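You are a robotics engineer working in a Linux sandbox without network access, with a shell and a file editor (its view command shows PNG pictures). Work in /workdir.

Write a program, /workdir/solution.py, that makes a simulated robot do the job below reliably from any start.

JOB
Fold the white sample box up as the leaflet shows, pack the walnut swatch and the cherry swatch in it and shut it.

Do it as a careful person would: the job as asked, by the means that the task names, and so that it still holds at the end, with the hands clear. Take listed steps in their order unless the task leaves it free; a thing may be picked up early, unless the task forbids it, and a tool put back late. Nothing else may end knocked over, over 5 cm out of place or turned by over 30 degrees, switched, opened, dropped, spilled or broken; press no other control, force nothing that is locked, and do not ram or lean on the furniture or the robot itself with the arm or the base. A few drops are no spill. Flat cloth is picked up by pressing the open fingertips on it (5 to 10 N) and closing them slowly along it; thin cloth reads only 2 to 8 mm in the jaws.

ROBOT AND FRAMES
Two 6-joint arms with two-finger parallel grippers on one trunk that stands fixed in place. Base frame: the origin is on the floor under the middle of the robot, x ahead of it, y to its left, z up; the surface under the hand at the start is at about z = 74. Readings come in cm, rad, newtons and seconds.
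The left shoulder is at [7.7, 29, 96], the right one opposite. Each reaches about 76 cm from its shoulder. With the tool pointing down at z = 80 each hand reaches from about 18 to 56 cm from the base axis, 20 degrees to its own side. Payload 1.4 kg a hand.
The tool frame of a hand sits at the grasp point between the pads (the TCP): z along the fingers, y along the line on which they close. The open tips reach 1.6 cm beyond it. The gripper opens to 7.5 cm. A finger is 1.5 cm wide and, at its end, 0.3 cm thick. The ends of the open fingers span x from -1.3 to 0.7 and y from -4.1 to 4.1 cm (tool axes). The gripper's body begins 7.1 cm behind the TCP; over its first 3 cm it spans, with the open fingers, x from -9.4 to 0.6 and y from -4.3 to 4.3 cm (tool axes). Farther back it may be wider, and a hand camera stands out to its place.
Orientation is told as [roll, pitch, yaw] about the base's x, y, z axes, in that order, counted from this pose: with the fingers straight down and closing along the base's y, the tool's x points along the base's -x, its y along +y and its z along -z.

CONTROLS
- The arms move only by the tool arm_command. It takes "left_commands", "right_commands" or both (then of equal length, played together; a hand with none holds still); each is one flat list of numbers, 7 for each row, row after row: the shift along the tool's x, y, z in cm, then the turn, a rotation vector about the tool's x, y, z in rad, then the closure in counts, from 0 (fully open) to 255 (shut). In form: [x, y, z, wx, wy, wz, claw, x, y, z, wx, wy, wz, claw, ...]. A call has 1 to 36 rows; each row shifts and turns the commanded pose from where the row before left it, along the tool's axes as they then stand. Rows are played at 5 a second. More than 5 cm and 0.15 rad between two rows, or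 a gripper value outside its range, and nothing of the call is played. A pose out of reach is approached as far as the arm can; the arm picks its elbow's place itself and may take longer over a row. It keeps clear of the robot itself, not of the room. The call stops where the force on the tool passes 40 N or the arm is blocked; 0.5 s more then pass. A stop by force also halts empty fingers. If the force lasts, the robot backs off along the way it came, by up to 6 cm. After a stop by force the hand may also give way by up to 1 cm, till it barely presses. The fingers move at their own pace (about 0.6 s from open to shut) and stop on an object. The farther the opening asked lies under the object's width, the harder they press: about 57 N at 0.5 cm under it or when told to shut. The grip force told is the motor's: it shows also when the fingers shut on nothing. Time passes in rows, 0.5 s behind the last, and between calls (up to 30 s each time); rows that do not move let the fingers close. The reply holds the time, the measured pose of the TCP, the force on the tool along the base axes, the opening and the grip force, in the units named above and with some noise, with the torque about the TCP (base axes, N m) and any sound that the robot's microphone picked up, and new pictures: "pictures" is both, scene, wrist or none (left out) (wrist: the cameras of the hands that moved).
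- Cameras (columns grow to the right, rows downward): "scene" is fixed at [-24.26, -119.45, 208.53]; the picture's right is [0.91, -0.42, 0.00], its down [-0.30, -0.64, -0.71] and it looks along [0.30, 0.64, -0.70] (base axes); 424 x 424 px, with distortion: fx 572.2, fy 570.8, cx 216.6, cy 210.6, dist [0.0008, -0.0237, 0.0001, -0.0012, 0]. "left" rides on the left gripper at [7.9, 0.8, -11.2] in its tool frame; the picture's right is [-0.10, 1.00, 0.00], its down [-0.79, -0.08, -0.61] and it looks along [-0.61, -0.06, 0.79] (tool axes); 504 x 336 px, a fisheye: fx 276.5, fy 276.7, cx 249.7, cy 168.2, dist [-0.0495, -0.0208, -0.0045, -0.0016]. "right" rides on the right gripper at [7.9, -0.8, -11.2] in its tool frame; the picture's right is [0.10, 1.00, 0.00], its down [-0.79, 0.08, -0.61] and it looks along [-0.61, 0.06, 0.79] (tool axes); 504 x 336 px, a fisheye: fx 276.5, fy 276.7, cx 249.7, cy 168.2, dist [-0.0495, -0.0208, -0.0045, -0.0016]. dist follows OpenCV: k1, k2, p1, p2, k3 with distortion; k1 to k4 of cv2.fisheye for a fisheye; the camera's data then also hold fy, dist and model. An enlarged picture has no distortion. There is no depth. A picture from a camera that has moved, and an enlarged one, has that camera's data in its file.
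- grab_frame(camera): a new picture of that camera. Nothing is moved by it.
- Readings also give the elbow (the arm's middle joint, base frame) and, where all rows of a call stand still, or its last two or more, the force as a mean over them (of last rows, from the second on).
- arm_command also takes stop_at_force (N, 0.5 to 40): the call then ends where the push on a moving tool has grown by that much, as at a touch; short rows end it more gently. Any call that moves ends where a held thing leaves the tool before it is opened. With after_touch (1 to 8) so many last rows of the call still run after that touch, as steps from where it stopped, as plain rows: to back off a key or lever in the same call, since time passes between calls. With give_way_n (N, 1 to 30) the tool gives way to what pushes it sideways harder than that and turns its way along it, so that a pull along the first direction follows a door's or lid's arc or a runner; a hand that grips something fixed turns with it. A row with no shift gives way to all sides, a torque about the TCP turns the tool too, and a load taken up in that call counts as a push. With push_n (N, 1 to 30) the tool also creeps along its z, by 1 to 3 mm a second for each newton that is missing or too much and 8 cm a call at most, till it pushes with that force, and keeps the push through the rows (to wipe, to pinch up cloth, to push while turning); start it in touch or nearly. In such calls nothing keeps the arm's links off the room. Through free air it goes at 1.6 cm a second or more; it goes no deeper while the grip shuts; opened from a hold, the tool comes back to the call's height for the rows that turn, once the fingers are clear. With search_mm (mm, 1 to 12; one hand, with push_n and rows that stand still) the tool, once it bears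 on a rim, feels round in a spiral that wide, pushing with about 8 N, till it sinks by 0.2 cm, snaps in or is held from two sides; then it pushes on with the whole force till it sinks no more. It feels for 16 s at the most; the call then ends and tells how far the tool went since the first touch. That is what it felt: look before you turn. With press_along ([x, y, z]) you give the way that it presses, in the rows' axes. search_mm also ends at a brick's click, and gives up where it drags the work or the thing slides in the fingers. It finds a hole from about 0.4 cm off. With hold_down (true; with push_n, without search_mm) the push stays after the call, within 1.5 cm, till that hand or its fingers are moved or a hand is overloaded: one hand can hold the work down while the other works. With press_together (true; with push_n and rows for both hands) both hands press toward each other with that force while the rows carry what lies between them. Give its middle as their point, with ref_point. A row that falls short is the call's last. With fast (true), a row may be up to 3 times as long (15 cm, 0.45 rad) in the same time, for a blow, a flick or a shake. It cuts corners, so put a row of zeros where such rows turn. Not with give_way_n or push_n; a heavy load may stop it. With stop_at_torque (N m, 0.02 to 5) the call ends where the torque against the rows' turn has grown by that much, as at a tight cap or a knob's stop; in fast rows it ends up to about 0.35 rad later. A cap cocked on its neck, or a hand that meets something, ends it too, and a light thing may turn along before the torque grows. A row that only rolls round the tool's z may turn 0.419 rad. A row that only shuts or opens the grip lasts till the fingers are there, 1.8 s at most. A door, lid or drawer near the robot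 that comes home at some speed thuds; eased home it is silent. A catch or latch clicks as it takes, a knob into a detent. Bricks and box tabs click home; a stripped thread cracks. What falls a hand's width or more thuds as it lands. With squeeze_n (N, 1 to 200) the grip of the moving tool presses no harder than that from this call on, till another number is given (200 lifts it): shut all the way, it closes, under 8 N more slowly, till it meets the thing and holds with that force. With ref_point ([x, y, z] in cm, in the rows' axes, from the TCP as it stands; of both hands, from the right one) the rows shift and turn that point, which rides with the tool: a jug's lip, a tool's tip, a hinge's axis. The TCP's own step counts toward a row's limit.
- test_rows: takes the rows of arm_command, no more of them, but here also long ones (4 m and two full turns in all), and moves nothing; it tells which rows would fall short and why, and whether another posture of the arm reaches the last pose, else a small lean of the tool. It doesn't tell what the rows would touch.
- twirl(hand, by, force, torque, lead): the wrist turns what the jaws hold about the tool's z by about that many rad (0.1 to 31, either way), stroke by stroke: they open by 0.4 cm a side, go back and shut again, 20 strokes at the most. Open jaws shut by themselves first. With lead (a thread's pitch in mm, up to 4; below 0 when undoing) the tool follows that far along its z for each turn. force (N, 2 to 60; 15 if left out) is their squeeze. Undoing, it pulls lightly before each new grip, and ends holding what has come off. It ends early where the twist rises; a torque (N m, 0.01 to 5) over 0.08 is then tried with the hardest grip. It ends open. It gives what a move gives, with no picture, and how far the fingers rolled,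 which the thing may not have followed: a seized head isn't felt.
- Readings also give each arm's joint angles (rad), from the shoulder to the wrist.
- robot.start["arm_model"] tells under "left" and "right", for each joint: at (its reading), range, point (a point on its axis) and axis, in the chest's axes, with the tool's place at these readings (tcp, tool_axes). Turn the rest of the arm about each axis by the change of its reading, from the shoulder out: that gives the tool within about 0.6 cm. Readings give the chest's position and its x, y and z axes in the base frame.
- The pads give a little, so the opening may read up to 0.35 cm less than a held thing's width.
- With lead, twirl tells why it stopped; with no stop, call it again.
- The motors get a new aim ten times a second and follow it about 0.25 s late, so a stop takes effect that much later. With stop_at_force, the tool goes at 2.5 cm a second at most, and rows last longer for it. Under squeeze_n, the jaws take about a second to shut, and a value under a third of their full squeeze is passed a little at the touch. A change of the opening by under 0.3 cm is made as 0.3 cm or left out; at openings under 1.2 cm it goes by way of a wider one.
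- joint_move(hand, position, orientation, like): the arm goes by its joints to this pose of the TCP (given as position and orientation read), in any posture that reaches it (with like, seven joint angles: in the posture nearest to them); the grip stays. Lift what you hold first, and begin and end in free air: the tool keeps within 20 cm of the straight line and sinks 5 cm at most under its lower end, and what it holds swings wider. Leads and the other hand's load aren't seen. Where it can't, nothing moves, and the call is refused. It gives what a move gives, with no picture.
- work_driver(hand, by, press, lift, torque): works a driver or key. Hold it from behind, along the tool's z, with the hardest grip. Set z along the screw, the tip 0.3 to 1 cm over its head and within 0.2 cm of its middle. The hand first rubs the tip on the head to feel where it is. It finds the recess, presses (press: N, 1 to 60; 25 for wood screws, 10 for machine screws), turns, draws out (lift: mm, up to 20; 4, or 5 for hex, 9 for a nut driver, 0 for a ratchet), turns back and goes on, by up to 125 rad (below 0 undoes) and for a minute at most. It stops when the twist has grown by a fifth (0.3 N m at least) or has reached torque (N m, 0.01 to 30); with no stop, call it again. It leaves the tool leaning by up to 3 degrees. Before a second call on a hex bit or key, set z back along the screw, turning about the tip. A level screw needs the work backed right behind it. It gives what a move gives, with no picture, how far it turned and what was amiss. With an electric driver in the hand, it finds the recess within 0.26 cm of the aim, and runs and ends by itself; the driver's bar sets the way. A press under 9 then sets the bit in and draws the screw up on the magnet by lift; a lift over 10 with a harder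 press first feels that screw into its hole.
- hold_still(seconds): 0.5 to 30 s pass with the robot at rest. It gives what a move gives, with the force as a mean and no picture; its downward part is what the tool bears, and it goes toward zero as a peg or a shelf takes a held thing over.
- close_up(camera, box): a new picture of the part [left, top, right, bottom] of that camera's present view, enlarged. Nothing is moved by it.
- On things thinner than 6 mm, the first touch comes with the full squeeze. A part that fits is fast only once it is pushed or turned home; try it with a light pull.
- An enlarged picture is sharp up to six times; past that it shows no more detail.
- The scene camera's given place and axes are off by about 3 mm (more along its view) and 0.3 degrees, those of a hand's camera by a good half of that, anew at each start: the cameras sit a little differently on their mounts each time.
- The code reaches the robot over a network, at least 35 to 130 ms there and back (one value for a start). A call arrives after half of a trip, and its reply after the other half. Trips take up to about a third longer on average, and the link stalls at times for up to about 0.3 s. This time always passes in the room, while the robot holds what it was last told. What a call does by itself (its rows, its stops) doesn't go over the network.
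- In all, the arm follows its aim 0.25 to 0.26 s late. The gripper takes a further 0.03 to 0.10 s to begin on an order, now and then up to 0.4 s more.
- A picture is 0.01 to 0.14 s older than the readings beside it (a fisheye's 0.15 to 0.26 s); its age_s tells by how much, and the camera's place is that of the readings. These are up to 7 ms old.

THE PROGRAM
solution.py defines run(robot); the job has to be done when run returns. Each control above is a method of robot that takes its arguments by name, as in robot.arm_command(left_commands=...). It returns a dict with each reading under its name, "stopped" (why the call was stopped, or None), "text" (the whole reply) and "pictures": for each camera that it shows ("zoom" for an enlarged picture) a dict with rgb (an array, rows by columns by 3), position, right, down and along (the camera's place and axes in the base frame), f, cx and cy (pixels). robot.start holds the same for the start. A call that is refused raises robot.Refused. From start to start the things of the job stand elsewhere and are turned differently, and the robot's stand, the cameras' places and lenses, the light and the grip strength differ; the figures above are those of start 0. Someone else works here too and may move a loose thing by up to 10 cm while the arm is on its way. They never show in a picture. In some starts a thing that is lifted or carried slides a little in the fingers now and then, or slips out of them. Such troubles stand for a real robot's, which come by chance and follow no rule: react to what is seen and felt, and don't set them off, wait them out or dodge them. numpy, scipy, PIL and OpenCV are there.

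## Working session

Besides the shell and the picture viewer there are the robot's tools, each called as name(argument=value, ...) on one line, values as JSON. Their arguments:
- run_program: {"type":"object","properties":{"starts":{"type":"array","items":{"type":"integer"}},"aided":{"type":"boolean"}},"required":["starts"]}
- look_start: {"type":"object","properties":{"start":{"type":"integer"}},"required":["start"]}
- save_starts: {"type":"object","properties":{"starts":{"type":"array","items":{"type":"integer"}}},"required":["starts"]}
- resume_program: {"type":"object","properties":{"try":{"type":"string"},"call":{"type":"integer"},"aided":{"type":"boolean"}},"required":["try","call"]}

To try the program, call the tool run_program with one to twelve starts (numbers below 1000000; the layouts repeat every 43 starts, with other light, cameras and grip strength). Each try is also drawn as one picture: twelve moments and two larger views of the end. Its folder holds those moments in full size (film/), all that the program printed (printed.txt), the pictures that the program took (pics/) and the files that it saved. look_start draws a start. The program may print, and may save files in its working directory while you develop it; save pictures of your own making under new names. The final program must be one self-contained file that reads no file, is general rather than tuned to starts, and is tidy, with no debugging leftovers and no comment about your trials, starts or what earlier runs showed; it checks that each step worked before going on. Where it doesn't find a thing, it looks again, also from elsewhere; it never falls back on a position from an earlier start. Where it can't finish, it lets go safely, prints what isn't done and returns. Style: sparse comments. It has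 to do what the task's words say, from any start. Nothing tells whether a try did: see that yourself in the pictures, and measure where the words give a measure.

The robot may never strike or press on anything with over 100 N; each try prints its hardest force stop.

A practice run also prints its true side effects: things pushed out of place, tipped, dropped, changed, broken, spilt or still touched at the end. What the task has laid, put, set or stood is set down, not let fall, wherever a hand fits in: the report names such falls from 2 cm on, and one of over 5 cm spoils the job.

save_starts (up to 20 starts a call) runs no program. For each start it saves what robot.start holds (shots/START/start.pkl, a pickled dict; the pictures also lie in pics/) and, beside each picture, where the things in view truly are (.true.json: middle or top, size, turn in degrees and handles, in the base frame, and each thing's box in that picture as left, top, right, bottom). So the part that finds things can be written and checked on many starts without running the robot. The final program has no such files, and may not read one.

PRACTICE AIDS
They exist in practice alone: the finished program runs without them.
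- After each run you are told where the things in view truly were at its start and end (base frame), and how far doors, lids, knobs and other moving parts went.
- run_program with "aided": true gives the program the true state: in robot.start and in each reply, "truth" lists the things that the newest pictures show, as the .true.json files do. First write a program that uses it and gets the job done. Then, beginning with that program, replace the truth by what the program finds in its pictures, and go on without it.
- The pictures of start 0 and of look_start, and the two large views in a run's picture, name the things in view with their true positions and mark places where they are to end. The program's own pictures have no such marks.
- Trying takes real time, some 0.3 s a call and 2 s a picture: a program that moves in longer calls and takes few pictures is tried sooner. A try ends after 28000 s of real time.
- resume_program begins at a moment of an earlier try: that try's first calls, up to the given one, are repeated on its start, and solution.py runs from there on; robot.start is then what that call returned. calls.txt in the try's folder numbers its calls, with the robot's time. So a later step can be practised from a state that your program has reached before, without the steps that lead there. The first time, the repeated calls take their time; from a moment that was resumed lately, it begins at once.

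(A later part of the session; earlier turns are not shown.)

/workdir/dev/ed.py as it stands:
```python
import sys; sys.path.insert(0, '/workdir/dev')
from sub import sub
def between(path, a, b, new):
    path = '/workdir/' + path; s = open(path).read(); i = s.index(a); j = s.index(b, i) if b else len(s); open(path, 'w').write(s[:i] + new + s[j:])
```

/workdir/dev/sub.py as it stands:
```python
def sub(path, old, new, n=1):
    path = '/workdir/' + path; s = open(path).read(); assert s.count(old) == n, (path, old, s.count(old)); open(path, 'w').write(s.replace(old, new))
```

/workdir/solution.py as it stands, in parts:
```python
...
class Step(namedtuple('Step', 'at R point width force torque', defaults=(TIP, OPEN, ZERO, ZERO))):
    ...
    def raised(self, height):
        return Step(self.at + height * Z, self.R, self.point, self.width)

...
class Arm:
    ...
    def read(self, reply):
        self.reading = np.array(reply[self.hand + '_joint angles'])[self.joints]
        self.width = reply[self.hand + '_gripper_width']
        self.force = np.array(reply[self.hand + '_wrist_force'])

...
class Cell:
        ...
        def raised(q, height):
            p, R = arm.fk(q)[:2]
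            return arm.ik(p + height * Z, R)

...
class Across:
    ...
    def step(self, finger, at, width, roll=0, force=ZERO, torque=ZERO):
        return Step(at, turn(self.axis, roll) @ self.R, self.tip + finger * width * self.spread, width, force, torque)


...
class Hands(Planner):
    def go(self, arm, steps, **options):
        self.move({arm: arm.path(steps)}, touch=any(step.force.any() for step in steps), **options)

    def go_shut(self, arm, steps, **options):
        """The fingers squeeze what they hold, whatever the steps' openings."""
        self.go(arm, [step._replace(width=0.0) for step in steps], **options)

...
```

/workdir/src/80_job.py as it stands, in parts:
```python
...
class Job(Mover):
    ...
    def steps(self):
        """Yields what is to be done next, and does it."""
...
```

resume_program(try="086_start146", call=428, aided=true)

```text
start 146: the program ran to its end; ended at 670 s after 8 calls; force stops 0; side effects: sample box is still touched; picture: runs/089_start146/film.png
truly, at the start (base frame, cm): white sample box middle [36.6, 11.7, 74.1], turned -7.0 degrees; walnut swatch middle [25.5, -19.9, 74.8], turned 129.0 degrees; white sample box inside top [36.7, 11.9, 74.3], turned -7.0 degrees; cherry swatch middle [40.2, -22.7, 74.8], turned -127.0 degrees; white sample box back wall middle [37.9, 22.2, 74.1], turned to -0.0 degrees (shut 90.0, open 0.0); white sample box left back ear middle [26.0, 23.5, 74.1], turned to 0.0 degrees (shut 90.0, open 0.0); white sample box left side middle [24.7, 13.1, 74.1], turned to 0.0 degrees (shut 90.0, open 0.0); white sample box right back ear middle [49.8, 20.7, 74.1], turned to 0.0 degrees (shut 90.0, open 0.0); white sample box right side middle [48.6,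 10.3, 74.1], turned to 0.0 degrees (shut 90.0, open 0.0); white sample box lid middle [39.0, 32.1, 74.1], turned to 0.0 degrees (shut 90.0, open 0.0); white sample box front wall middle [35.4, 1.3, 74.1], turned to -0.0 degrees (shut 90.0, open 0.0); white sample box inner wall middle [34.8, -4.0, 74.1], turned to 0.0 degrees (shut 90.0, open 0.0); white sample box wall top middle [35.1, -1.4, 74.1], turned to -0.0 degrees (shut 90.0, open 0.0); white sample box left lid wing middle [28.1, 33.7, 74.1], turned to 0.0 degrees (shut 90.0, open 0.0); white sample box left front ear middle [23.5, 2.4, 74.1], turned to -0.0 degrees (shut 90.0, open 0.0); white sample box right lid wing middle [50.0, 31.1, 74.1], turned to 0.0 degrees (shut 90.0, open 0.0)
truly, at the end (base frame, cm): white sample box middle [40.4, 9.8, 74.1], turned 3.0 degrees; walnut swatch middle [49.3, -36.8, 74.8], turned 180.0 degrees; white sample box inside top [40.4, 10.0, 74.3], turned 3.0 degrees; cherry swatch middle [36.0, -36.9, 74.8], turned -178.0 degrees; white sample box wall top middle [40.8, 2.0, 78.9], turned to 77.3 degrees (shut 90.0, open 0.0); white sample box back wall middle [39.9, 20.4, 74.2], turned to 0.3 degrees (shut 90.0, open 0.0); white sample box inner wall middle [40.8, 2.4, 76.7], turned to 101.7 degrees (shut 90.0, open 0.0); white sample box front wall middle [40.8, 1.7, 76.5], turned to 89.5 degrees (shut 90.0, open 0.0); white sample box right back ear middle [47.0, 18.0, 76.5], turned to 89.9 degrees (shut 90.0, open 0.0); white sample box left back ear middle [33.0, 17.5, 76.5], turned to 86.8 degrees (shut 90.0, open 0.0); white sample box right side middle [50.1, 10.3, 76.5], turned to 89.1 degrees (shut 90.0, open 0.0); white sample box left front ear middle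 [34.1, 1.7, 76.5], turned to 89.6 degrees (shut 90.0, open 0.0); white sample box left side middle [30.8, 9.4, 76.5], turned to 89.6 degrees (shut 90.0, open 0.0); white sample box lid middle [39.4, 30.3, 74.2], turned to -0.4 degrees (shut 90.0, open 0.0); white sample box right lid wing middle [50.3, 31.2, 74.2], turned to 0.2 degrees (shut 90.0, open 0.0); white sample box left lid wing middle [28.4, 30.1, 74.2], turned to 0.3 degrees (shut 90.0, open 0.0)
truly, parts that move: white sample box back wall turns from 90 (shut) to 0 (open) degrees: -0 at the start, -0 to 0.3 on the way, 0.3 at the end; white sample box left back ear turns from 90 (shut) to 0 (open) degrees: 0 at the start, 0 to 86.8 on the way, 86.8 at the end; white sample box left side turns from 90 (shut) to 0 (open) degrees: 0 at the start, 0 to 89.9 on the way, 89.6 at the end; white sample box right back ear turns from 90 (shut) to 0 (open) degrees: 0 at the start, 0 to 89.9 on the way, 89.9 at the end; white sample box right side turns from 90 (shut) to 0 (open) degrees: 0 at the start, 0 to 89.6 on the way, 89.1 at the end; white sample box lid turns from 90 (shut) to 0 (open) degrees: 0 at the start, -0.4 to 0 on the way, -0.4 at the end; white sample box front wall turns from 90 (shut) to 0 (open) degrees: -0 at the start, -0 to 90 on the way, 89.5 at the end; white sample box inner wall turns from 90 (shut) to 0 (open) degrees: 0 at the start, 0 to 109.8 on the way, 101.7 at the end
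```

resume_program(try="086_start146", call=428, aided=true)

```text
start 146: the program ran to its end; ended at 673 s after 9 calls; force stops 0; side effects: sample box is still touched; picture: runs/090_start146/film.png
truly, at the start (base frame, cm): white sample box middle [36.6, 11.7, 74.1], turned -7.0 degrees; walnut swatch middle [25.5, -19.9, 74.8], turned 129.0 degrees; white sample box inside top [36.7, 11.9, 74.3], turned -7.0 degrees; cherry swatch middle [40.2, -22.7, 74.8], turned -127.0 degrees; white sample box back wall middle [37.9, 22.2, 74.1], turned to -0.0 degrees (shut 90.0, open 0.0); white sample box left back ear middle [26.0, 23.5, 74.1], turned to 0.0 degrees (shut 90.0, open 0.0); white sample box left side middle [24.7, 13.1, 74.1], turned to 0.0 degrees (shut 90.0, open 0.0); white sample box right back ear middle [49.8, 20.7, 74.1], turned to 0.0 degrees (shut 90.0, open 0.0); white sample box right side middle [48.6, 10.3, 74.1], turned to 0.0 degrees (shut 90.0, open 0.0); white sample box lid middle [39.0, 32.1, 74.1], turned to 0.0 degrees (shut 90.0, open 0.0); white sample box front wall middle [35.4, 1.3, 74.1], turned to -0.0 degrees (shut 90.0, open 0.0); white sample box inner wall middle [34.8, -4.0, 74.1], turned to 0.0 degrees (shut 90.0, open 0.0); white sample box wall top middle [35.1, -1.4, 74.1], turned to -0.0 degrees (shut 90.0, open 0.0); white sample box left lid wing middle [28.1, 33.7, 74.1], turned to 0.0 degrees (shut 90.0, open 0.0); white sample box left front ear middle [23.5, 2.4, 74.1], turned to -0.0 degrees (shut 90.0, open 0.0); white sample box right lid wing middle [50.0, 31.1, 74.1], turned to 0.0 degrees (shut 90.0, open 0.0)
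truly, at the end (base frame, cm): white sample box middle [40.4, 9.9, 74.1], turned 3.0 degrees; walnut swatch middle [49.3, -36.8, 74.8], turned 180.0 degrees; white sample box inside top [40.4, 10.0, 74.3], turned 3.0 degrees; cherry swatch middle [36.0, -36.9, 74.8], turned -178.0 degrees; white sample box wall top middle [40.8, 2.0, 79.0], turned to 69.6 degrees (shut 90.0, open 0.0); white sample box back wall middle [39.9, 20.4, 74.2], turned to 0.3 degrees (shut 90.0, open 0.0); white sample box inner wall middle [40.8, 2.4, 76.8], turned to 108.7 degrees (shut 90.0, open 0.0); white sample box front wall middle [40.8, 1.7, 76.5], turned to 89.8 degrees (shut 90.0, open 0.0); white sample box right back ear middle [47.0, 18.0, 76.5], turned to 89.9 degrees (shut 90.0, open 0.0); white sample box left back ear middle [33.0, 17.5, 76.5], turned to 86.8 degrees (shut 90.0, open 0.0); white sample box right side middle [50.1, 10.4, 76.5], turned to 89.5 degrees (shut 90.0, open 0.0); white sample box left front ear middle [34.1, 1.7, 76.5], turned to 89.6 degrees (shut 90.0, open 0.0); white sample box left side middle [30.8, 9.4, 76.5], turned to 89.8 degrees (shut 90.0, open 0.0); white sample box lid middle [39.4, 30.4, 74.2], turned to -0.3 degrees (shut 90.0, open 0.0); white sample box right lid wing middle [50.3, 31.2, 74.2], turned to 0.2 degrees (shut 90.0, open 0.0); white sample box left lid wing middle [28.4, 30.1, 74.2], turned to 0.3 degrees (shut 90.0, open 0.0)
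truly, parts that move: white sample box back wall turns from 90 (shut) to 0 (open) degrees: -0 at the start, -0 to 0.3 on the way, 0.3 at the end; white sample box left back ear turns from 90 (shut) to 0 (open) degrees: 0 at the start, 0 to 86.8 on the way, 86.8 at the end; white sample box left side turns from 90 (shut) to 0 (open) degrees: 0 at the start, 0 to 89.9 on the way, 89.8 at the end; white sample box right back ear turns from 90 (shut) to 0 (open) degrees: 0 at the start, 0 to 89.9 on the way, 89.9 at the end; white sample box right side turns from 90 (shut) to 0 (open) degrees: 0 at the start, 0 to 89.6 on the way, 89.5 at the end; white sample box lid turns from 90 (shut) to 0 (open) degrees: 0 at the start, -0.3 to 0 on the way, -0.3 at the end; white sample box front wall turns from 90 (shut) to 0 (open) degrees: -0 at the start, -0 to 90 on the way, 89.8 at the end; white sample box inner wall turns from 90 (shut) to 0 (open) degrees: 0 at the start, 0 to 110.7 on the way, 108.7 at the end
```

resume_program(try="086_start146", call=428, aided=true)

```text
start 146: the program ran to its end; ended at 669 s after 6 calls; force stops 0; side effects: sample box is still touched; picture: runs/091_start146/film.png
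truly, at the start (base frame, cm): white sample box middle [36.6, 11.7, 74.1], turned -7.0 degrees; walnut swatch middle [25.5, -19.9, 74.8], turned 129.0 degrees; white sample box inside top [36.7, 11.9, 74.3], turned -7.0 degrees; cherry swatch middle [40.2, -22.7, 74.8], turned -127.0 degrees; white sample box back wall middle [37.9, 22.2, 74.1], turned to -0.0 degrees (shut 90.0, open 0.0); white sample box left back ear middle [26.0, 23.5, 74.1], turned to 0.0 degrees (shut 90.0, open 0.0); white sample box left side middle [24.7, 13.1, 74.1], turned to 0.0 degrees (shut 90.0, open 0.0); white sample box right back ear middle [49.8, 20.7, 74.1], turned to 0.0 degrees (shut 90.0, open 0.0); white sample box right side middle [48.6, 10.3, 74.1], turned to 0.0 degrees (shut 90.0, open 0.0); white sample box lid middle [39.0, 32.1, 74.1], turned to 0.0 degrees (shut 90.0, open 0.0); white sample box front wall middle [35.4, 1.3, 74.1], turned to -0.0 degrees (shut 90.0, open 0.0); white sample box inner wall middle [34.8, -4.0, 74.1], turned to 0.0 degrees (shut 90.0, open 0.0); white sample box wall top middle [35.1, -1.4, 74.1], turned to -0.0 degrees (shut 90.0, open 0.0); white sample box left lid wing middle [28.1, 33.7, 74.1], turned to 0.0 degrees (shut 90.0, open 0.0); white sample box left front ear middle [23.5, 2.4, 74.1], turned to -0.0 degrees (shut 90.0, open 0.0); white sample box right lid wing middle [50.0, 31.1, 74.1], turned to 0.0 degrees (shut 90.0, open 0.0)
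truly, at the end (base frame, cm): white sample box middle [40.4, 9.9, 74.1], turned 3.0 degrees; walnut swatch middle [49.3, -36.8, 74.8], turned 180.0 degrees; white sample box inside top [40.4, 10.0, 74.3], turned 3.0 degrees; cherry swatch middle [36.0, -36.9, 74.8], turned -178.0 degrees; white sample box wall top middle [40.8, 2.0, 78.9], turned to 75.3 degrees (shut 90.0, open 0.0); white sample box back wall middle [39.9, 20.4, 74.2], turned to 0.3 degrees (shut 90.0, open 0.0); white sample box inner wall middle [40.8, 2.4, 76.7], turned to 103.6 degrees (shut 90.0, open 0.0); white sample box front wall middle [40.8, 1.7, 76.5], turned to 89.6 degrees (shut 90.0, open 0.0); white sample box right back ear middle [47.0, 18.0, 76.5], turned to 89.9 degrees (shut 90.0, open 0.0); white sample box left back ear middle [33.0, 17.5, 76.5], turned to 86.8 degrees (shut 90.0, open 0.0); white sample box left front ear middle [34.1, 1.7, 76.5], turned to 89.6 degrees (shut 90.0, open 0.0); white sample box right side middle [50.1, 10.4, 76.5], turned to 89.6 degrees (shut 90.0, open 0.0); white sample box left side middle [30.8, 9.4, 76.5], turned to 89.9 degrees (shut 90.0, open 0.0); white sample box lid middle [39.4, 30.4, 74.2], turned to -0.3 degrees (shut 90.0, open 0.0); white sample box right lid wing middle [50.3, 31.2, 74.2], turned to 0.2 degrees (shut 90.0, open 0.0); white sample box left lid wing middle [28.3, 30.1, 74.2], turned to 0.3 degrees (shut 90.0, open 0.0)
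truly, parts that move: white sample box back wall turns from 90 (shut) to 0 (open) degrees: -0 at the start, -0 to 0.3 on the way, 0.3 at the end; white sample box left back ear turns from 90 (shut) to 0 (open) degrees: 0 at the start, 0 to 86.8 on the way, 86.8 at the end; white sample box left side turns from 90 (shut) to 0 (open) degrees: 0 at the start, 0 to 89.9 on the way, 89.9 at the end; white sample box right back ear turns from 90 (shut) to 0 (open) degrees: 0 at the start, 0 to 89.9 on the way, 89.9 at the end; white sample box right side turns from 90 (shut) to 0 (open) degrees: 0 at the start, 0 to 89.6 on the way, 89.6 at the end; white sample box lid turns from 90 (shut) to 0 (open) degrees: 0 at the start, -0.3 to 0 on the way, -0.3 at the end; white sample box front wall turns from 90 (shut) to 0 (open) degrees: -0 at the start, -0 to 90 on the way, 89.6 at the end; white sample box inner wall turns from 90 (shut) to 0 (open) degrees: 0 at the start, 0 to 109.8 on the way, 103.6 at the end
```

```bash
cd /workdir; for r in runs/08[89]* runs/09*; do cat $r/log.txt | grep -v REBUILT | cut -c1-135; done
```

```text
VARIANT 0
seat 12 14             tip [ 3.   -7.95  0.81] w 0.86 F [ 2.6  1.9 12.2] clicks 0 front=90.0 top=70.5 inner=109.7 NFE=89.6 FFE=nan FS=8
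seat 6 10              tip [ 2.98 -7.98  0.78] w 0.86 F [1.1 1.1 8.1] clicks 0 front=89.9 top=70.7 inner=109.4 NFE=89.6 FFE=nan FS=89.6
open 3.5               tip [ 2.66 -8.34  0.58] w 3.46 F [ 1.2  0.3 -0.6] clicks 0 front=89.7 top=69.7 inner=108.4 NFE=89.6 FFE=nan FS=8
raised                 tip [ 2.92 -8.    7.42] w 3.46 F [-0.8  0.  -0.6] clicks 0 front=89.7 top=69.7 inner=108.3 NFE=89.6 FFE=nan FS=8
VARIANT 1
open 1.5               tip [ 3.04 -7.97  1.  ] w 1.46 F [ 1.6  2.4 -0.8] clicks 0 front=89.8 top=69.6 inner=108.8 NFE=89.6 FFE=nan FS=8
open 1.5               tip [ 2.78 -8.08  1.95] w 1.46 F [-0.4  0.3 -0.5] clicks 0 front=89.8 top=69.6 inner=108.8 NFE=89.6 FFE=nan FS=8
seat 12 0              tip [ 2.91 -7.95  2.01] w 0.97 F [ 0.1 -0.1 -0.8] clicks 0 front=89.8 top=69.5 inner=108.8 NFE=89.6 FFE=nan FS=8
seat 12 14             tip [ 2.98 -7.92  1.54] w 1.00 F [-0.4  0.5 10.3] clicks 0 front=89.8 top=69.5 inner=108.9 NFE=89.6 FFE=nan FS=8
seat 6 10              tip [ 2.99 -7.91  1.48] w 0.99 F [0.4 0.3 7.9] clicks 0 front=89.8 top=69.5 inner=109.0 NFE=89.6 FFE=nan FS=89.6
open 1.6               tip [ 2.69 -8.24  1.53] w 1.59 F [-0.9  0.2 -1.4] clicks 0 front=89.6 top=77.3 inner=101.7 NFE=89.6 FFE=nan FS=8
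open 3.5               tip [ 2.76 -8.05  1.66] w 3.48 F [-0.4  0.8  0.1] clicks 0 front=89.6 top=77.3 inner=101.7 NFE=89.6 FFE=nan FS=8
raised                 tip [ 2.85 -7.97  7.5 ] w 3.48 F [-0.8 -0.7 -0.7] clicks 0 front=89.5 top=77.3 inner=101.7 NFE=89.6 FFE=nan FS=8
VARIANT 2
open 1.5               tip [ 3.04 -7.97  1.  ] w 1.46 F [ 1.6  2.4 -0.8] clicks 0 front=89.8 top=69.6 inner=108.8 NFE=89.6 FFE=nan FS=8
open 1.5               tip [ 2.9  -7.94  2.72] w 1.46 F [ 0.1  0.8 -0.4] clicks 0 front=89.8 top=69.6 inner=108.7 NFE=89.6 FFE=nan FS=8
seat 20 0              tip [ 3.03 -7.98  2.77] w 0.87 F [1.7 1.3 0.8] clicks 0 front=90.0 top=69.4 inner=110.7 NFE=89.6 FFE=nan FS=89.5
seat 20 22             tip [ 3.1  -7.99  2.88] w 0.87 F [ 0.2  0.8 22.7] clicks 0 front=90.0 top=70.1 inner=110.0 NFE=89.6 FFE=nan FS=8
seat 10 18             tip [ 3.14 -7.97  2.87] w 0.87 F [-2.4 -2.  17.8] clicks 0 front=90.0 top=70.3 inner=109.8 NFE=89.6 FFE=nan FS=8
seat 6 10              tip [ 3.09 -8.01  2.78] w 0.87 F [ 0.2  1.2 11.3] clicks 0 front=89.9 top=70.4 inner=109.7 NFE=89.6 FFE=nan FS=8
open 1.6               tip [ 2.8  -8.08  2.71] w 1.57 F [0.  0.5 0.7] clicks 0 front=89.8 top=69.6 inner=108.8 NFE=89.6 FFE=nan FS=89.5
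open 3.5               tip [ 2.96 -8.1   2.76] w 3.47 F [-2.2 -1.9  0.1] clicks 0 front=89.8 top=69.6 inner=108.8 NFE=89.6 FFE=nan FS=8
raised                 tip [ 2.87 -8.01  7.59] w 3.47 F [-1.  -0.1 -0.6] clicks 0 front=89.8 top=69.6 inner=108.7 NFE=89.6 FFE=nan FS=8
VARIANT 3
seat 12 24             tip [ 3.01 -7.95  0.88] w 0.87 F [ 0.4  0.9 20.7] clicks 0 front=89.9 top=71.7 inner=108.5 NFE=89.6 FFE=nan FS=8
seat 6 20              tip [ 3.01 -7.98  0.85] w 0.86 F [ 0.5  1.3 18.5] clicks 0 front=89.9 top=72.7 inner=107.5 NFE=89.6 FFE=nan FS=8
seat 3 12              tip [ 2.97 -7.96  0.79] w 0.86 F [-1.3 -0.7  8.6] clicks 0 front=89.9 top=73.1 inner=107.2 NFE=89.6 FFE=nan FS=8
open 1.6               tip [ 2.59 -8.22  0.58] w 1.57 F [-0.3 -0.6  0.1] clicks 0 front=89.7 top=74.4 inner=104.4 NFE=89.6 FFE=nan FS=8
open 3.5               tip [ 2.72 -8.18  0.78] w 3.47 F [ 3.   2.4 -0.8] clicks 0 front=89.6 top=74.9 inner=103.9 NFE=89.6 FFE=nan FS=8
raised                 tip [ 2.77 -8.25  7.46] w 3.47 F [ 1.   1.9 -1.3] clicks 0 front=89.6 top=75.3 inner=103.6 NFE=89.6 FFE=nan FS=8
```

```bash
cd /workdir && grep -n "def roll_over" src/80_job.py && sed -n "$(grep -n 'def roll_over' src/80_job.py | cut -d: -f1),+110p" src/80_job.py && cat dev/x1.py && cat dev/final.py
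```

```text
104:    def roll_over(self, task, plan):
    def roll_over(self, task, plan):
        arm, steps = self.prepare(task, plan)
        self.clicks, self.drives, self.limp = 0, 0, False
        self.near(arm, steps[1])
        self.follow({arm: steps[2:-3]}, gain=0.5)
        self.squeezed = True
        for squeeze in (25, 35, 45, 55):
            if arm.width > 1.15:
                self.go_shut(arm, steps[-3:-2], wait=5, squeeze_n=squeeze)
        for squeeze, push in ((12, 14), (6, 10)):
            self.go_shut(arm, [steps[-3]._replace(force=-push * Z)], pace=1.5, wait=4, squeeze_n=squeeze)
        self.go(arm, steps[-2:-1], wait=1, squeeze_n=200)
        self.go(arm, steps[-1:], pace=3, wait=2)

    def unroll(self, task, plan):
        self.limp, self.squeezed = True, False
        self.carry_over(task, plan)

    def lock(self, task, plan):
        arm, steps = self.prepare(task, plan)
        self.near(arm, steps[1])
        for i in (2, 3, 4):
            self.go_shut(arm, steps[i:i + 1], pace=1.5, wait=4, squeeze_n=12)
            shift = (arm.where(steps[i].point) - steps[i].at) * [1, 1, 0]
            steps = [step._replace(at=step.at + shift) for step in steps]
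        self.go(arm, steps[5:6], wait=1, squeeze_n=200)
        self.go(arm, steps[6:8], pace=3, wait=2)
        self.near(arm, steps[8], 0.12)
        for step in steps[9:13]:
            self.go(arm, [step], pace=1.5, wait=2)
            self.trace(arm, step, step.at - arm.where(step.point))  # DEV
            if arm.where()[2] < self.table + WALL - 0.8:
                break
        else:
            self.drives += 1
        self.go(arm, steps[13:], pace=3, wait=2)

    def lift(self, task, plan):
        arm, steps = self.prepare(task, plan)
        self.near(arm, steps[1], 0.3)
        self.grip(arm, 0, wait=0, squeeze_n=9)
        self.follow({arm: steps[3:-4]}, gain=0.4)
        self.go(arm, steps[-4:-2], pace=2.5)
        self.go(arm, steps[-2:], pace=2.5, wait=2, squeeze_n=200)

    def swing(self, task, plan):
        arm, steps = self.prepare(task, plan)
        self.go(arm, steps[1:2], wait=1)
        self.follow({arm: steps[2:-4]}, gain=0.4)
        self.go(arm, steps[-4:], pace=2.5, wait=2)

    def shut(self, task, plan):
        other, half = self.other(plan.arm), {'lid': 63, 'back': 90, 'tuck': self.box.angle('tuck')}
        self.reach(other, task.helper.way(self.box.shape(), plan.help)[0], wait=2)
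        self.confirm(other)
        tuck = task.helper.way(self.box.shape().folded(half), plan.help)
        self.near(other, tuck[1])
        self.go(other, tuck[2:3])
        other.holding = tuck[2]
        arm, swing = self.prepare(task, plan)
        self.go(arm, swing[1:2], wait=1)
        self.follow({arm: swing[2:11]}, gain=0.4)
        other.holding = None
        self.go(other, [tuck[1], *tuck[3:6]], wait=2)
        self.box.expect(half, 4)
        self.box.may_have_moved(0.5, 2)
        self.look(other, half, reach=0)
        if self.box.angle('back') + self.box.angle('lid') < 140:
            raise Trouble('the lid has slipped off the fingers')
        shape = self.box.shape()
        swing, tuck, v = task.way(shape, plan.option), task.helper.way(shape, plan.help), shape.R[0, :, 1]
        self.near(other, tuck[6])
        self.follow({other: tuck[7:9]}, gain=0.5)
        self.go(arm, swing[11:14], pace=3)
        self.near(arm, swing[14])
        backing = [swing[15]._replace(force=-v * (v @ step.force)) for step in tuck[9:-3]]
        self.follow({other: tuck[9:-3], arm: backing}, gain=0.5)
        self.go(arm, [swing[14], swing[13], swing[16]], pace=3)
        self.near(arm, swing[17], 0.4)
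        self.follow({arm: swing[18:]}, pace=2)
        self.follow({other: tuck[-3:]}, pace=2)
        arm.holding = swing[-1]

    def press_flush(self, task, plan):
        arm, steps = self.prepare(task, plan)
        self.near(arm, steps[1])
        for step in steps[2:-2]:
            self.go(arm, [step], pace=1.5, wait=1)
            self.trace(arm, step, step.at - arm.where(step.point))  # DEV
            if arm.where(step.point)[2] < steps[-2].at[2] + 0.15:
                break
        self.go(arm, steps[-2:], pace=2, wait=3)

    def flap_chores(self, name):
        limit, enough, rests = FLAPS[name.split()[-1]]
        ears = [ear for ear in EARS if BLANK[ear][0] == name]
        outcomes = [{name: rest} | dict.fromkeys(ears, bent) for rest, bent in rests]
        line = [chore(self.pinch_up, nipping, name, outcomes=[{name: 14}]),
                chore(self.carry_over, sweeping, name, limit, outcomes=outcomes)]
        return line[np.searchsorted([RAISED, enough], self.box.angle(name)):]

    def ear_chores(self, name):
        side = BLANK[name][0]
        done = self.box.angle(name) > 70 and (self.box.angle(side) > 78 or 'back' in name)
        outcomes = [{name: ear, side: wall} for ear, wall in ((90, 87), (90, 68), (60, 85), (25, 85))]
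        return [] if done else [chore(self.turn_ear, turning_in, name, outcomes=outcomes)]

    def front_chores(self, name):
        def folds(*angles):
            return [dict(zip(FRONT, three)) for three in angles]

def run(robot):
    k = max(int(n[:3]) for n in os.listdir('/workdir/runs') if os.path.exists('/workdir/runs/%s/film.png' % n)) - 87
    c = rebuild(robot, '083_start103/st/340.pkl'); arm = c.arms['right']
    here = Step(arm.where(), arm.fk(arm.q)[1], TIP, 0.0); log('VARIANT', k)
    def seat(at, pairs):
        for squeeze, push in pairs:
            c.go_shut(arm, [at._replace(force=-push * Z)], pace=1.5, wait=4, squeeze_n=squeeze); tell(c, arm, 'seat %d %d' % (squeeze, push))
    def wide(at, widths, wait=2):
        for w in widths:
            c.go(arm, [at._replace(width=w)], wait=wait, squeeze_n=200); tell(c, arm, 'open %.1f' % w)
    def again(height, squeeze):
        wide(here, [1.5]); up = here.raised(height); wide(up, [1.5]); seat(up, [(squeeze, 0)]); return up
    at = here
    if k == 0: seat(here, ((12, 14), (6, 10))); wide(here, [3.5], 1)
    if k == 1: at = again(0.8, 12); seat(at, ((12, 14), (6, 10))); wide(at, [1.6, 3.5])
    if k == 2: at = again(1.3, 20); seat(at, ((20, 22), (10, 18), (6, 10))); wide(at, [1.6, 3.5])
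    if k == 3: seat(here, ((12, 24), (6, 20), (3, 12))); wide(at, [1.6, 3.5])
    c.go(arm, [here._replace(width=3.5).raised(6)], pace=3, wait=2); tell(c, arm, 'raised')
import glob, re
s = ''.join(open(p).read() for p in sorted(glob.glob('/workdir/src/[0-8]*.py')))
s = re.sub(r' as trouble:\n( *self\.trace_trouble)', r':\n\1', s)
s = ''.join(l for l in s.splitlines(True) if not l.rstrip().endswith('# DEV'))
s = s.rstrip() + '\n'
assert 'trace' not in s and 'DEV' not in s
open('/workdir/solution.py', 'w').write(s)
print(len(s.splitlines()), 'lines')
```

```bash
cd /workdir && grep -n "clicks" src/*.py && sed -n "$(grep -n 'def front_chores' src/80_job.py | cut -d: -f1),+45p" src/80_job.py && sed -n "$(grep -n 'def go_shut' src/78_move.py | cut -d: -f1),+22p" src/78_move.py; ls runs | tail -8; for r in runs/08[7-9]* runs/09*; do echo $r; grep -E "VARIANT|seat|open|raised" $r/printed.txt | cut -c1-170; done
```

```text
src/40_cell.py:15:        self.clicks, self.doubts = 0, []
src/40_cell.py:37:        self.clicks += sum(line.count('click') for line in reply['text'].splitlines() if line.startswith('heard'))
src/80_job.py:106:        self.clicks, self.drives, self.limp = 0, 0, False
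src/80_job.py:225:            return [] if self.drives > (0 if self.clicks >= 2 else 2) else line[3:]
    def front_chores(self, name):
        def folds(*angles):
            return [dict(zip(FRONT, three)) for three in angles]

        front, top, inner = (self.box.angle(name) for name in FRONT)
        curled = top + inner > (80 if self.squeezed else 102)
        line = [chore(self.pinch_up, nipping, 'inner', outcomes=[{'inner': 12}]),
                chore(self.carry_over, fronting, raise_front, outcomes=folds((47, 36, 18), (25, 20, 15))),
                chore(self.roll_over, fronting, roll_front, self.limp or curled,
                      outcomes=folds((90, 79, 100), (51, 48, 63), (52, 56, 26), (20, 28, 40))),
                chore(self.lock, locking, outcomes=folds((90, 88, 91), (51, 52, 61)))]
        if name == 'inner':
            return line[:int(inner < RAISED)]
        if front > 75:
            return [] if self.drives > (0 if self.clicks >= 2 else 2) else line[3:]
        if curled:
            return [chore(self.unroll, fronting, unroll_front, outcomes=folds((15, 14, 26), (25, 25, 45)))] + line[2:]
        return line[2 if front > 30 or self.limp else int(front + top + inner > RAISED):]

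    def lid_chores(self, name):
        def folds(*angles):
            return [dict(zip(LID, some)) for some in angles]

        tuck = self.box.angle('tuck')
        line = [chore(self.lift, lifting, outcomes=folds((14, 0))),
                chore(self.swing, swinging, False, outcomes=folds((34, 0, min(tuck, 46)), (22, 0, tuck))),
                chore(self.shut, swinging, True,
                      outcomes=folds((88, 94, 86), (87, 81, 92), (38, 38, 65), (50, 45, 65), (38, 20, 55))),
                chore(self.press_flush, closing, outcomes=folds((88, 94, 86), (87, 82, 90), (50, 45, 65)))]
        back, lid = self.box.angle('back'), self.box.angle('lid')
        stage = np.searchsorted([RAISED, 25, 160, 177.5] if tuck > 72 else [RAISED, 25], back + lid)
        if name == 'back wall':
            return line[stage:3] if stage < 2 else []
        return line[stage:]

    def steps(self):
        """Yields what is to be done next, and does it."""
        yield 'finding the things'
        self.survey()
        self.clear(-25)
        yield 'folding the box'
        self.work(self.front_chores, ['inner'])
        self.work(self.flap_chores, SIDES)
        self.finish(self.ear_chores, EARS)
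        self.work(self.front_chores, ['front wall'])
        self.finish(self.flap_chores, WINGS + ['tuck'])
086_start148
086_start149
086_start310
087_start146
088_start146
089_start146
090_start146
091_start146
runs/087_start146
runs/088_start146
runs/089_start146
runs/090_start146
runs/091_start146sed: -e expression #1, char 1: unknown command: ','
```

```bash
cd /workdir && grep -n -A22 "def go_shut" src/*.py | cut -d- -f3- | cut -c1-150; grep -n -A32 "def go(self" src/*.py | cut -d- -f3- | cut -c1-150; for r in runs/08[7-9]* runs/09*; do echo $r; head -c 1500 $r/printed.txt | cut -c1-170; done; grep -n -i "click" runs/086_start146/calls.txt | head
```

```text
src/70_hands.py:8:    def go_shut(self, arm, steps, **options):
        """The fingers squeeze what they hold, whatever the steps' openings."""
        self.go(arm, [step._replace(width=0.0) for step in steps], **options)

    def near(self, arm, step, within=0.2):
        """Go to a step close by in free air, and learn how the arm sags there."""
        for _ in range(4):
            self.go(arm, [step], pace=1 if step.at[2] < self.table + 0.6 else 4, wait=1)
            arm.sag += np.clip(arm.solve(step)[0] - arm.q, -0.02, 0.02)
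            self.trace(arm, step, step.at - arm.where(step.point))  # DEV
            if norm(arm.where(step.point) - step.at) < within:
                break

    def reach(self, arm, step, wait=1):
        """Bring a hand to a step through free air; the other hand makes way if it has to."""
        q, other = arm.solve(step)[0], self.other(arm)
        way = np.linspace(arm.q, q, 8)
        if not other.holding and ball_gap(arm.balls(way, step.width), self.other_balls(arm)).min() < 2:
            self.park(other)
        self.travel(arm, q, None if len(arm.load) else step.width, wait)

    def park(self, arm):
        q = arm.ik(np.array([29, 42 * arm.side, 91.0]), down(0))
src/70_hands.py:5:    def go(self, arm, steps, **options):
        self.move({arm: arm.path(steps)}, touch=any(step.force.any() for step in steps), **options)

    def go_shut(self, arm, steps, **options):
        """The fingers squeeze what they hold, whatever the steps' openings."""
        self.go(arm, [step._replace(width=0.0) for step in steps], **options)

    def near(self, arm, step, within=0.2):
        """Go to a step close by in free air, and learn how the arm sags there."""
        for _ in range(4):
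            self.go(arm, [step], pace=1 if step.at[2] < self.table + 0.6 else 4, wait=1)
            arm.sag += np.clip(arm.solve(step)[0] - arm.q, -0.02, 0.02)
            self.trace(arm, step, step.at - arm.where(step.point))  # DEV
            if norm(arm.where(step.point) - step.at) < within:
                break

    def reach(self, arm, step, wait=1):
        """Bring a hand to a step through free air; the other hand makes way if it has to."""
        q, other = arm.solve(step)[0], self.other(arm)
        way = np.linspace(arm.q, q, 8)
        if not other.holding and ball_gap(arm.balls(way, step.width), self.other_balls(arm)).min() < 2:
            self.park(other)
        self.travel(arm, q, None if len(arm.load) else step.width, wait)

    def park(self, arm):
        q = arm.ik(np.array([29, 42 * arm.side, 91.0]), down(0))
        if norm(q - arm.q) > 0.1:
            self.travel(arm, q, wait=0)

    def let_go(self, *arms):
        paths = {}
        for arm in arms:
            if arm.holding:
runs/087_start146
runs/088_start146
runs/089_start146
runs/090_start146
runs/091_start146
```

```bash
cd /workdir && export OMP_NUM_THREADS=1 OPENBLAS_NUM_THREADS=1 && grep -n -A28 "^def roll_front" src/*.py | cut -d- -f3- | cut -c1-160 | tail -16 && python3 - <<'E'
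exec(open('/workdir/dev/ed.py').read())
sub('/workdir/src/80_job.py', """        for squeeze, push in ((12, 14), (6, 10)):
            self.go_shut(arm, [steps[-3]._replace(force=-push * Z)], pace=1.5, wait=4, squeeze_n=squeeze)
        self.go(arm, steps[-2:-1], wait=1, squeeze_n=200)
        self.go(arm, steps[-1:], pace=3, wait=2)
""", """        self.seat(arm, steps[-3])
        if self.clicks < 2:
            self.go(arm, [steps[-3].raised(0.8)._replace(width=1.6)], wait=2)
            self.seat(arm, steps[-3].raised(0.8))
        self.go(arm, steps[-2:-1], wait=1)
        self.go(arm, steps[-1:], pace=3, wait=2)

    def seat(self, arm, step):
        \"\"\"Press the doubled wall down and ease the grip, so that its tabs drop into their slots.\"\"\"
        for squeeze, push in ((12, 14), (6, 10)):
            self.go_shut(arm, [step._replace(force=-push * Z)], pace=1.5, wait=4, squeeze_n=squeeze)
        self.go(arm, [step._replace(width=1.6)], wait=2, squeeze_n=200)
""")
E
grep -n "def seat\|\.seat\b" src/*.py; grep -n -A4 "def raised" src/*.py; python3 - < dev/final.py && diff old/solution_086.py solution.py
```

```text
    if limp:
        touch, folds = rolling(first, 0, 0, 2.0, 45)
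        steps = [(touch._replace(at=touch.at + far * hand.out + high * Z), folds) for far, high in ((6, 3), (1.6, 0.5))]
        steps += [rolling(first + [f * (90 - first[0]), 6 + 10 * f, 4 + 8 * f], 1.5 + 2 * f, 0.1, min(2 + 7 * f, 4.4), 45)
                  for f in (0.1, 0.3, 0.5, 0.7, 0.9)]
        steps += [backing(*way) for way in ((3.4, 2.4, 45, 3, 3), (3.2, 1.8, 45, 7, 3), (3.2, 1.3, 35, 13), (2.8, 1.3, 26, 18),
                                             (2.1, 1.3, 13, 20), (1.4, 1.3, 4, 16), (1.4, 1.3, 0, 6))]
    else:
        steps = [rolling(first, 0, 1.6), rolling((70, *first[1:] + [5, 3]), 1.5, 0.3), rolling((88, 48, 22), 3, 0.2),
                 rolling((94, 60, 29), 5, 0.1, 5.5), rolling((93, 74, 33), 5.5, 0, 4.6, 15, 2),
                 rolling((93, 86, 37), 6, 0, 4.2, 12, 5), rolling((93, 90, 50), 6, 0, 3.6, 8, 7)]
        steps = [(steps[0][0].raised(3), steps[0][1]), *steps]
        steps += [backing(1.4, 3.5, 3, 9), backing(0.2, 3.3, 0, 12), backing(0.3, 3.3, 0, 0)]
    shut = hand.step(0, hand.on(0.75, 90, -0.4), 1.0)
    return steps + [(step, steps[-1][1]) for step in (shut, shut._replace(width=3.5), shut._replace(width=3.5).raised(6))]
src/20_arm.py:41:    def raised(self, height):
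src/20_arm.py-42-        return Step(self.at + height * Z, self.R, self.point, self.width)
src/20_arm.py-43-
src/20_arm.py-44-    def moved(self, R, t):
src/20_arm.py-45-        return Step(self.at @ R.T + t, R @ self.R, self.point, self.width, self.force @ R.T, self.torque @ R.T)
--
src/40_cell.py:138:        def raised(q, height):
src/40_cell.py-139-            p, R = arm.fk(q)[:2]
src/40_cell.py-140-            return arm.ik(p + height * Z, R)
src/40_cell.py-141-
src/40_cell.py-142-        if free(start, goal):
2299 lines
Traceback (most recent call last):
  File "<stdin>", line 2, in <module>
  File "/workdir/dev/sub.py", line 2, in sub
    path = '/workdir/' + path; s = open(path).read(); assert s.count(old) == n, (path, old, s.count(old)); open(path, 'w').write(s.replace(old, new))
                                   ~~~~^^^^^^
FileNotFoundError: [Errno 2] No such file or directory: '/workdir//workdir/src/80_job.py'
```

```bash
cd /workdir && export OMP_NUM_THREADS=1 OPENBLAS_NUM_THREADS=1 && python3 - <<'E'
exec(open('/workdir/dev/ed.py').read())
sub('src/80_job.py', """        for squeeze, push in ((12, 14), (6, 10)):
            self.go_shut(arm, [steps[-3]._replace(force=-push * Z)], pace=1.5, wait=4, squeeze_n=squeeze)
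        self.go(arm, steps[-2:-1], wait=1, squeeze_n=200)
        self.go(arm, steps[-1:], pace=3, wait=2)
""", """        self.seat(arm, steps[-3])
        if self.clicks < 2:
            self.go(arm, [steps[-3].raised(0.8)._replace(width=1.6)], wait=2)
            self.seat(arm, steps[-3].raised(0.8))
        self.go(arm, steps[-2:-1], wait=1)
        self.go(arm, steps[-1:], pace=3, wait=2)

    def seat(self, arm, step):
        \"\"\"Press the doubled wall down and ease the grip, so that its tabs drop into their slots.\"\"\"
        for squeeze, push in ((12, 14), (6, 10)):
            self.go_shut(arm, [step._replace(force=-push * Z)], pace=1.5, wait=4, squeeze_n=squeeze)
        self.go(arm, [step._replace(width=1.6)], wait=2, squeeze_n=200)
""")
E
python3 - < dev/final.py && diff old/solution_086.py solution.py; python3 -m py_compile solution.py; grep -n -A22 "^def locking" src/*.py | cut -d- -f3- | cut -c1-160; grep -n "^WALL\|WALL *=\|, WALL" src/00_head.py src/10_blank.py | head -3; grep -n -B2 -A12 "def on(" src/*.py | cut -c1-170
```

```text
2307 lines
2133,2135c2133,2137
<         for squeeze, push in ((12, 14), (6, 10)):
<             self.go_shut(arm, [steps[-3]._replace(force=-push * Z)], pace=1.5, wait=4, squeeze_n=squeeze)
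<         self.go(arm, steps[-2:-1], wait=1, squeeze_n=200)
---
>         self.seat(arm, steps[-3])
>         if self.clicks < 2:
>             self.go(arm, [steps[-3].raised(0.8)._replace(width=1.6)], wait=2)
>             self.seat(arm, steps[-3].raised(0.8))
>         self.go(arm, steps[-2:-1], wait=1)
2136a2139,2144
> 
>     def seat(self, arm, step):
>         """Press the doubled wall down and ease the grip, so that its tabs drop into their slots."""
>         for squeeze, push in ((12, 14), (6, 10)):
>             self.go_shut(arm, [step._replace(force=-push * Z)], pace=1.5, wait=4, squeeze_n=squeeze)
>         self.go(arm, [step._replace(width=1.6)], wait=2, squeeze_n=200)
src/65_tasks.py:77:def locking(shape):
    return Task(shape, lock_front, product((-2.2, 0, 2.2), (1, -1), PITCHES), FRONT + EARS[2:],
                lambda along, body, pitch: -abs(pitch - 10) / 40 - abs(along) / 10)


def closing(shape):
    return Task(shape, press_lid, product((-3, 0, 3), (1, -1), PITCHES), FRONT + LID,
                lambda along, body, pitch: -abs(pitch) / 40 - abs(along) / 10)


def carrying(shape, swatch, goals):
    """Goals are (pose, height of the floor, height of the approach), the best first."""
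    leans = [(0, 0), *product((12, 24, 36), [0]), (12, 180), (24, 180), *product((10,), (-90, 90)),
             *product((18,), (-135, -45, 45, 135))]

    def liking(swatch, goal, body, flip, along, lean):
        rank = [goal is other for other in goals].index(True)
        return -lean[0] / 40 - abs(lean[0] * np.sin(rad(lean[1]))) / 15 - abs(along) / 5 - rank / 20
    return Task(shape, carry, product([swatch], goals, (0, 180), (0, 180), (0, -2.5, 2.5), leans), liking=liking)


src/60_strokes.py-25-        return np.cos(rad(degrees)) * self.out + np.sin(rad(degrees)) * self.up
src/60_strokes.py-26-
src/60_strokes.py:27:    def on(self, r, degrees, off=CARD / 2):
src/60_strokes.py-28-        """A point on the outer face of the flap."""
src/60_strokes.py-29-        return self.origin + r * self.ray(degrees) + off * self.ray(degrees - 90)
src/60_strokes.py-30-
src/60_strokes.py-31-    def step(self, finger, at, width, roll=0, force=ZERO, torque=ZERO):
src/60_strokes.py-32-        return Step(at, turn(self.axis, roll) @ self.R, self.tip + finger * width * self.spread, width, force, torque)
src/60_strokes.py-33-
src/60_strokes.py-34-
src/60_strokes.py-35-def nip(shape, name, along, body, pitch):
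src/60_strokes.py-36-    """One finger pins the crease while the other grips the flat flap's edge, and the hand rolls."""
src/60_strokes.py-37-    hand, length = Across(shape, name, along, body, pitch), LENGTH[name.split()[-1]]
src/60_strokes.py-38-    at, width = hand.on(-0.6, 0, -CARD), length + 1.5
src/60_strokes.py-39-    steps = [hand.step(hand.INNER, at + height * Z, width, -2.5) for height in (2.5, 0.7, 0)]
```

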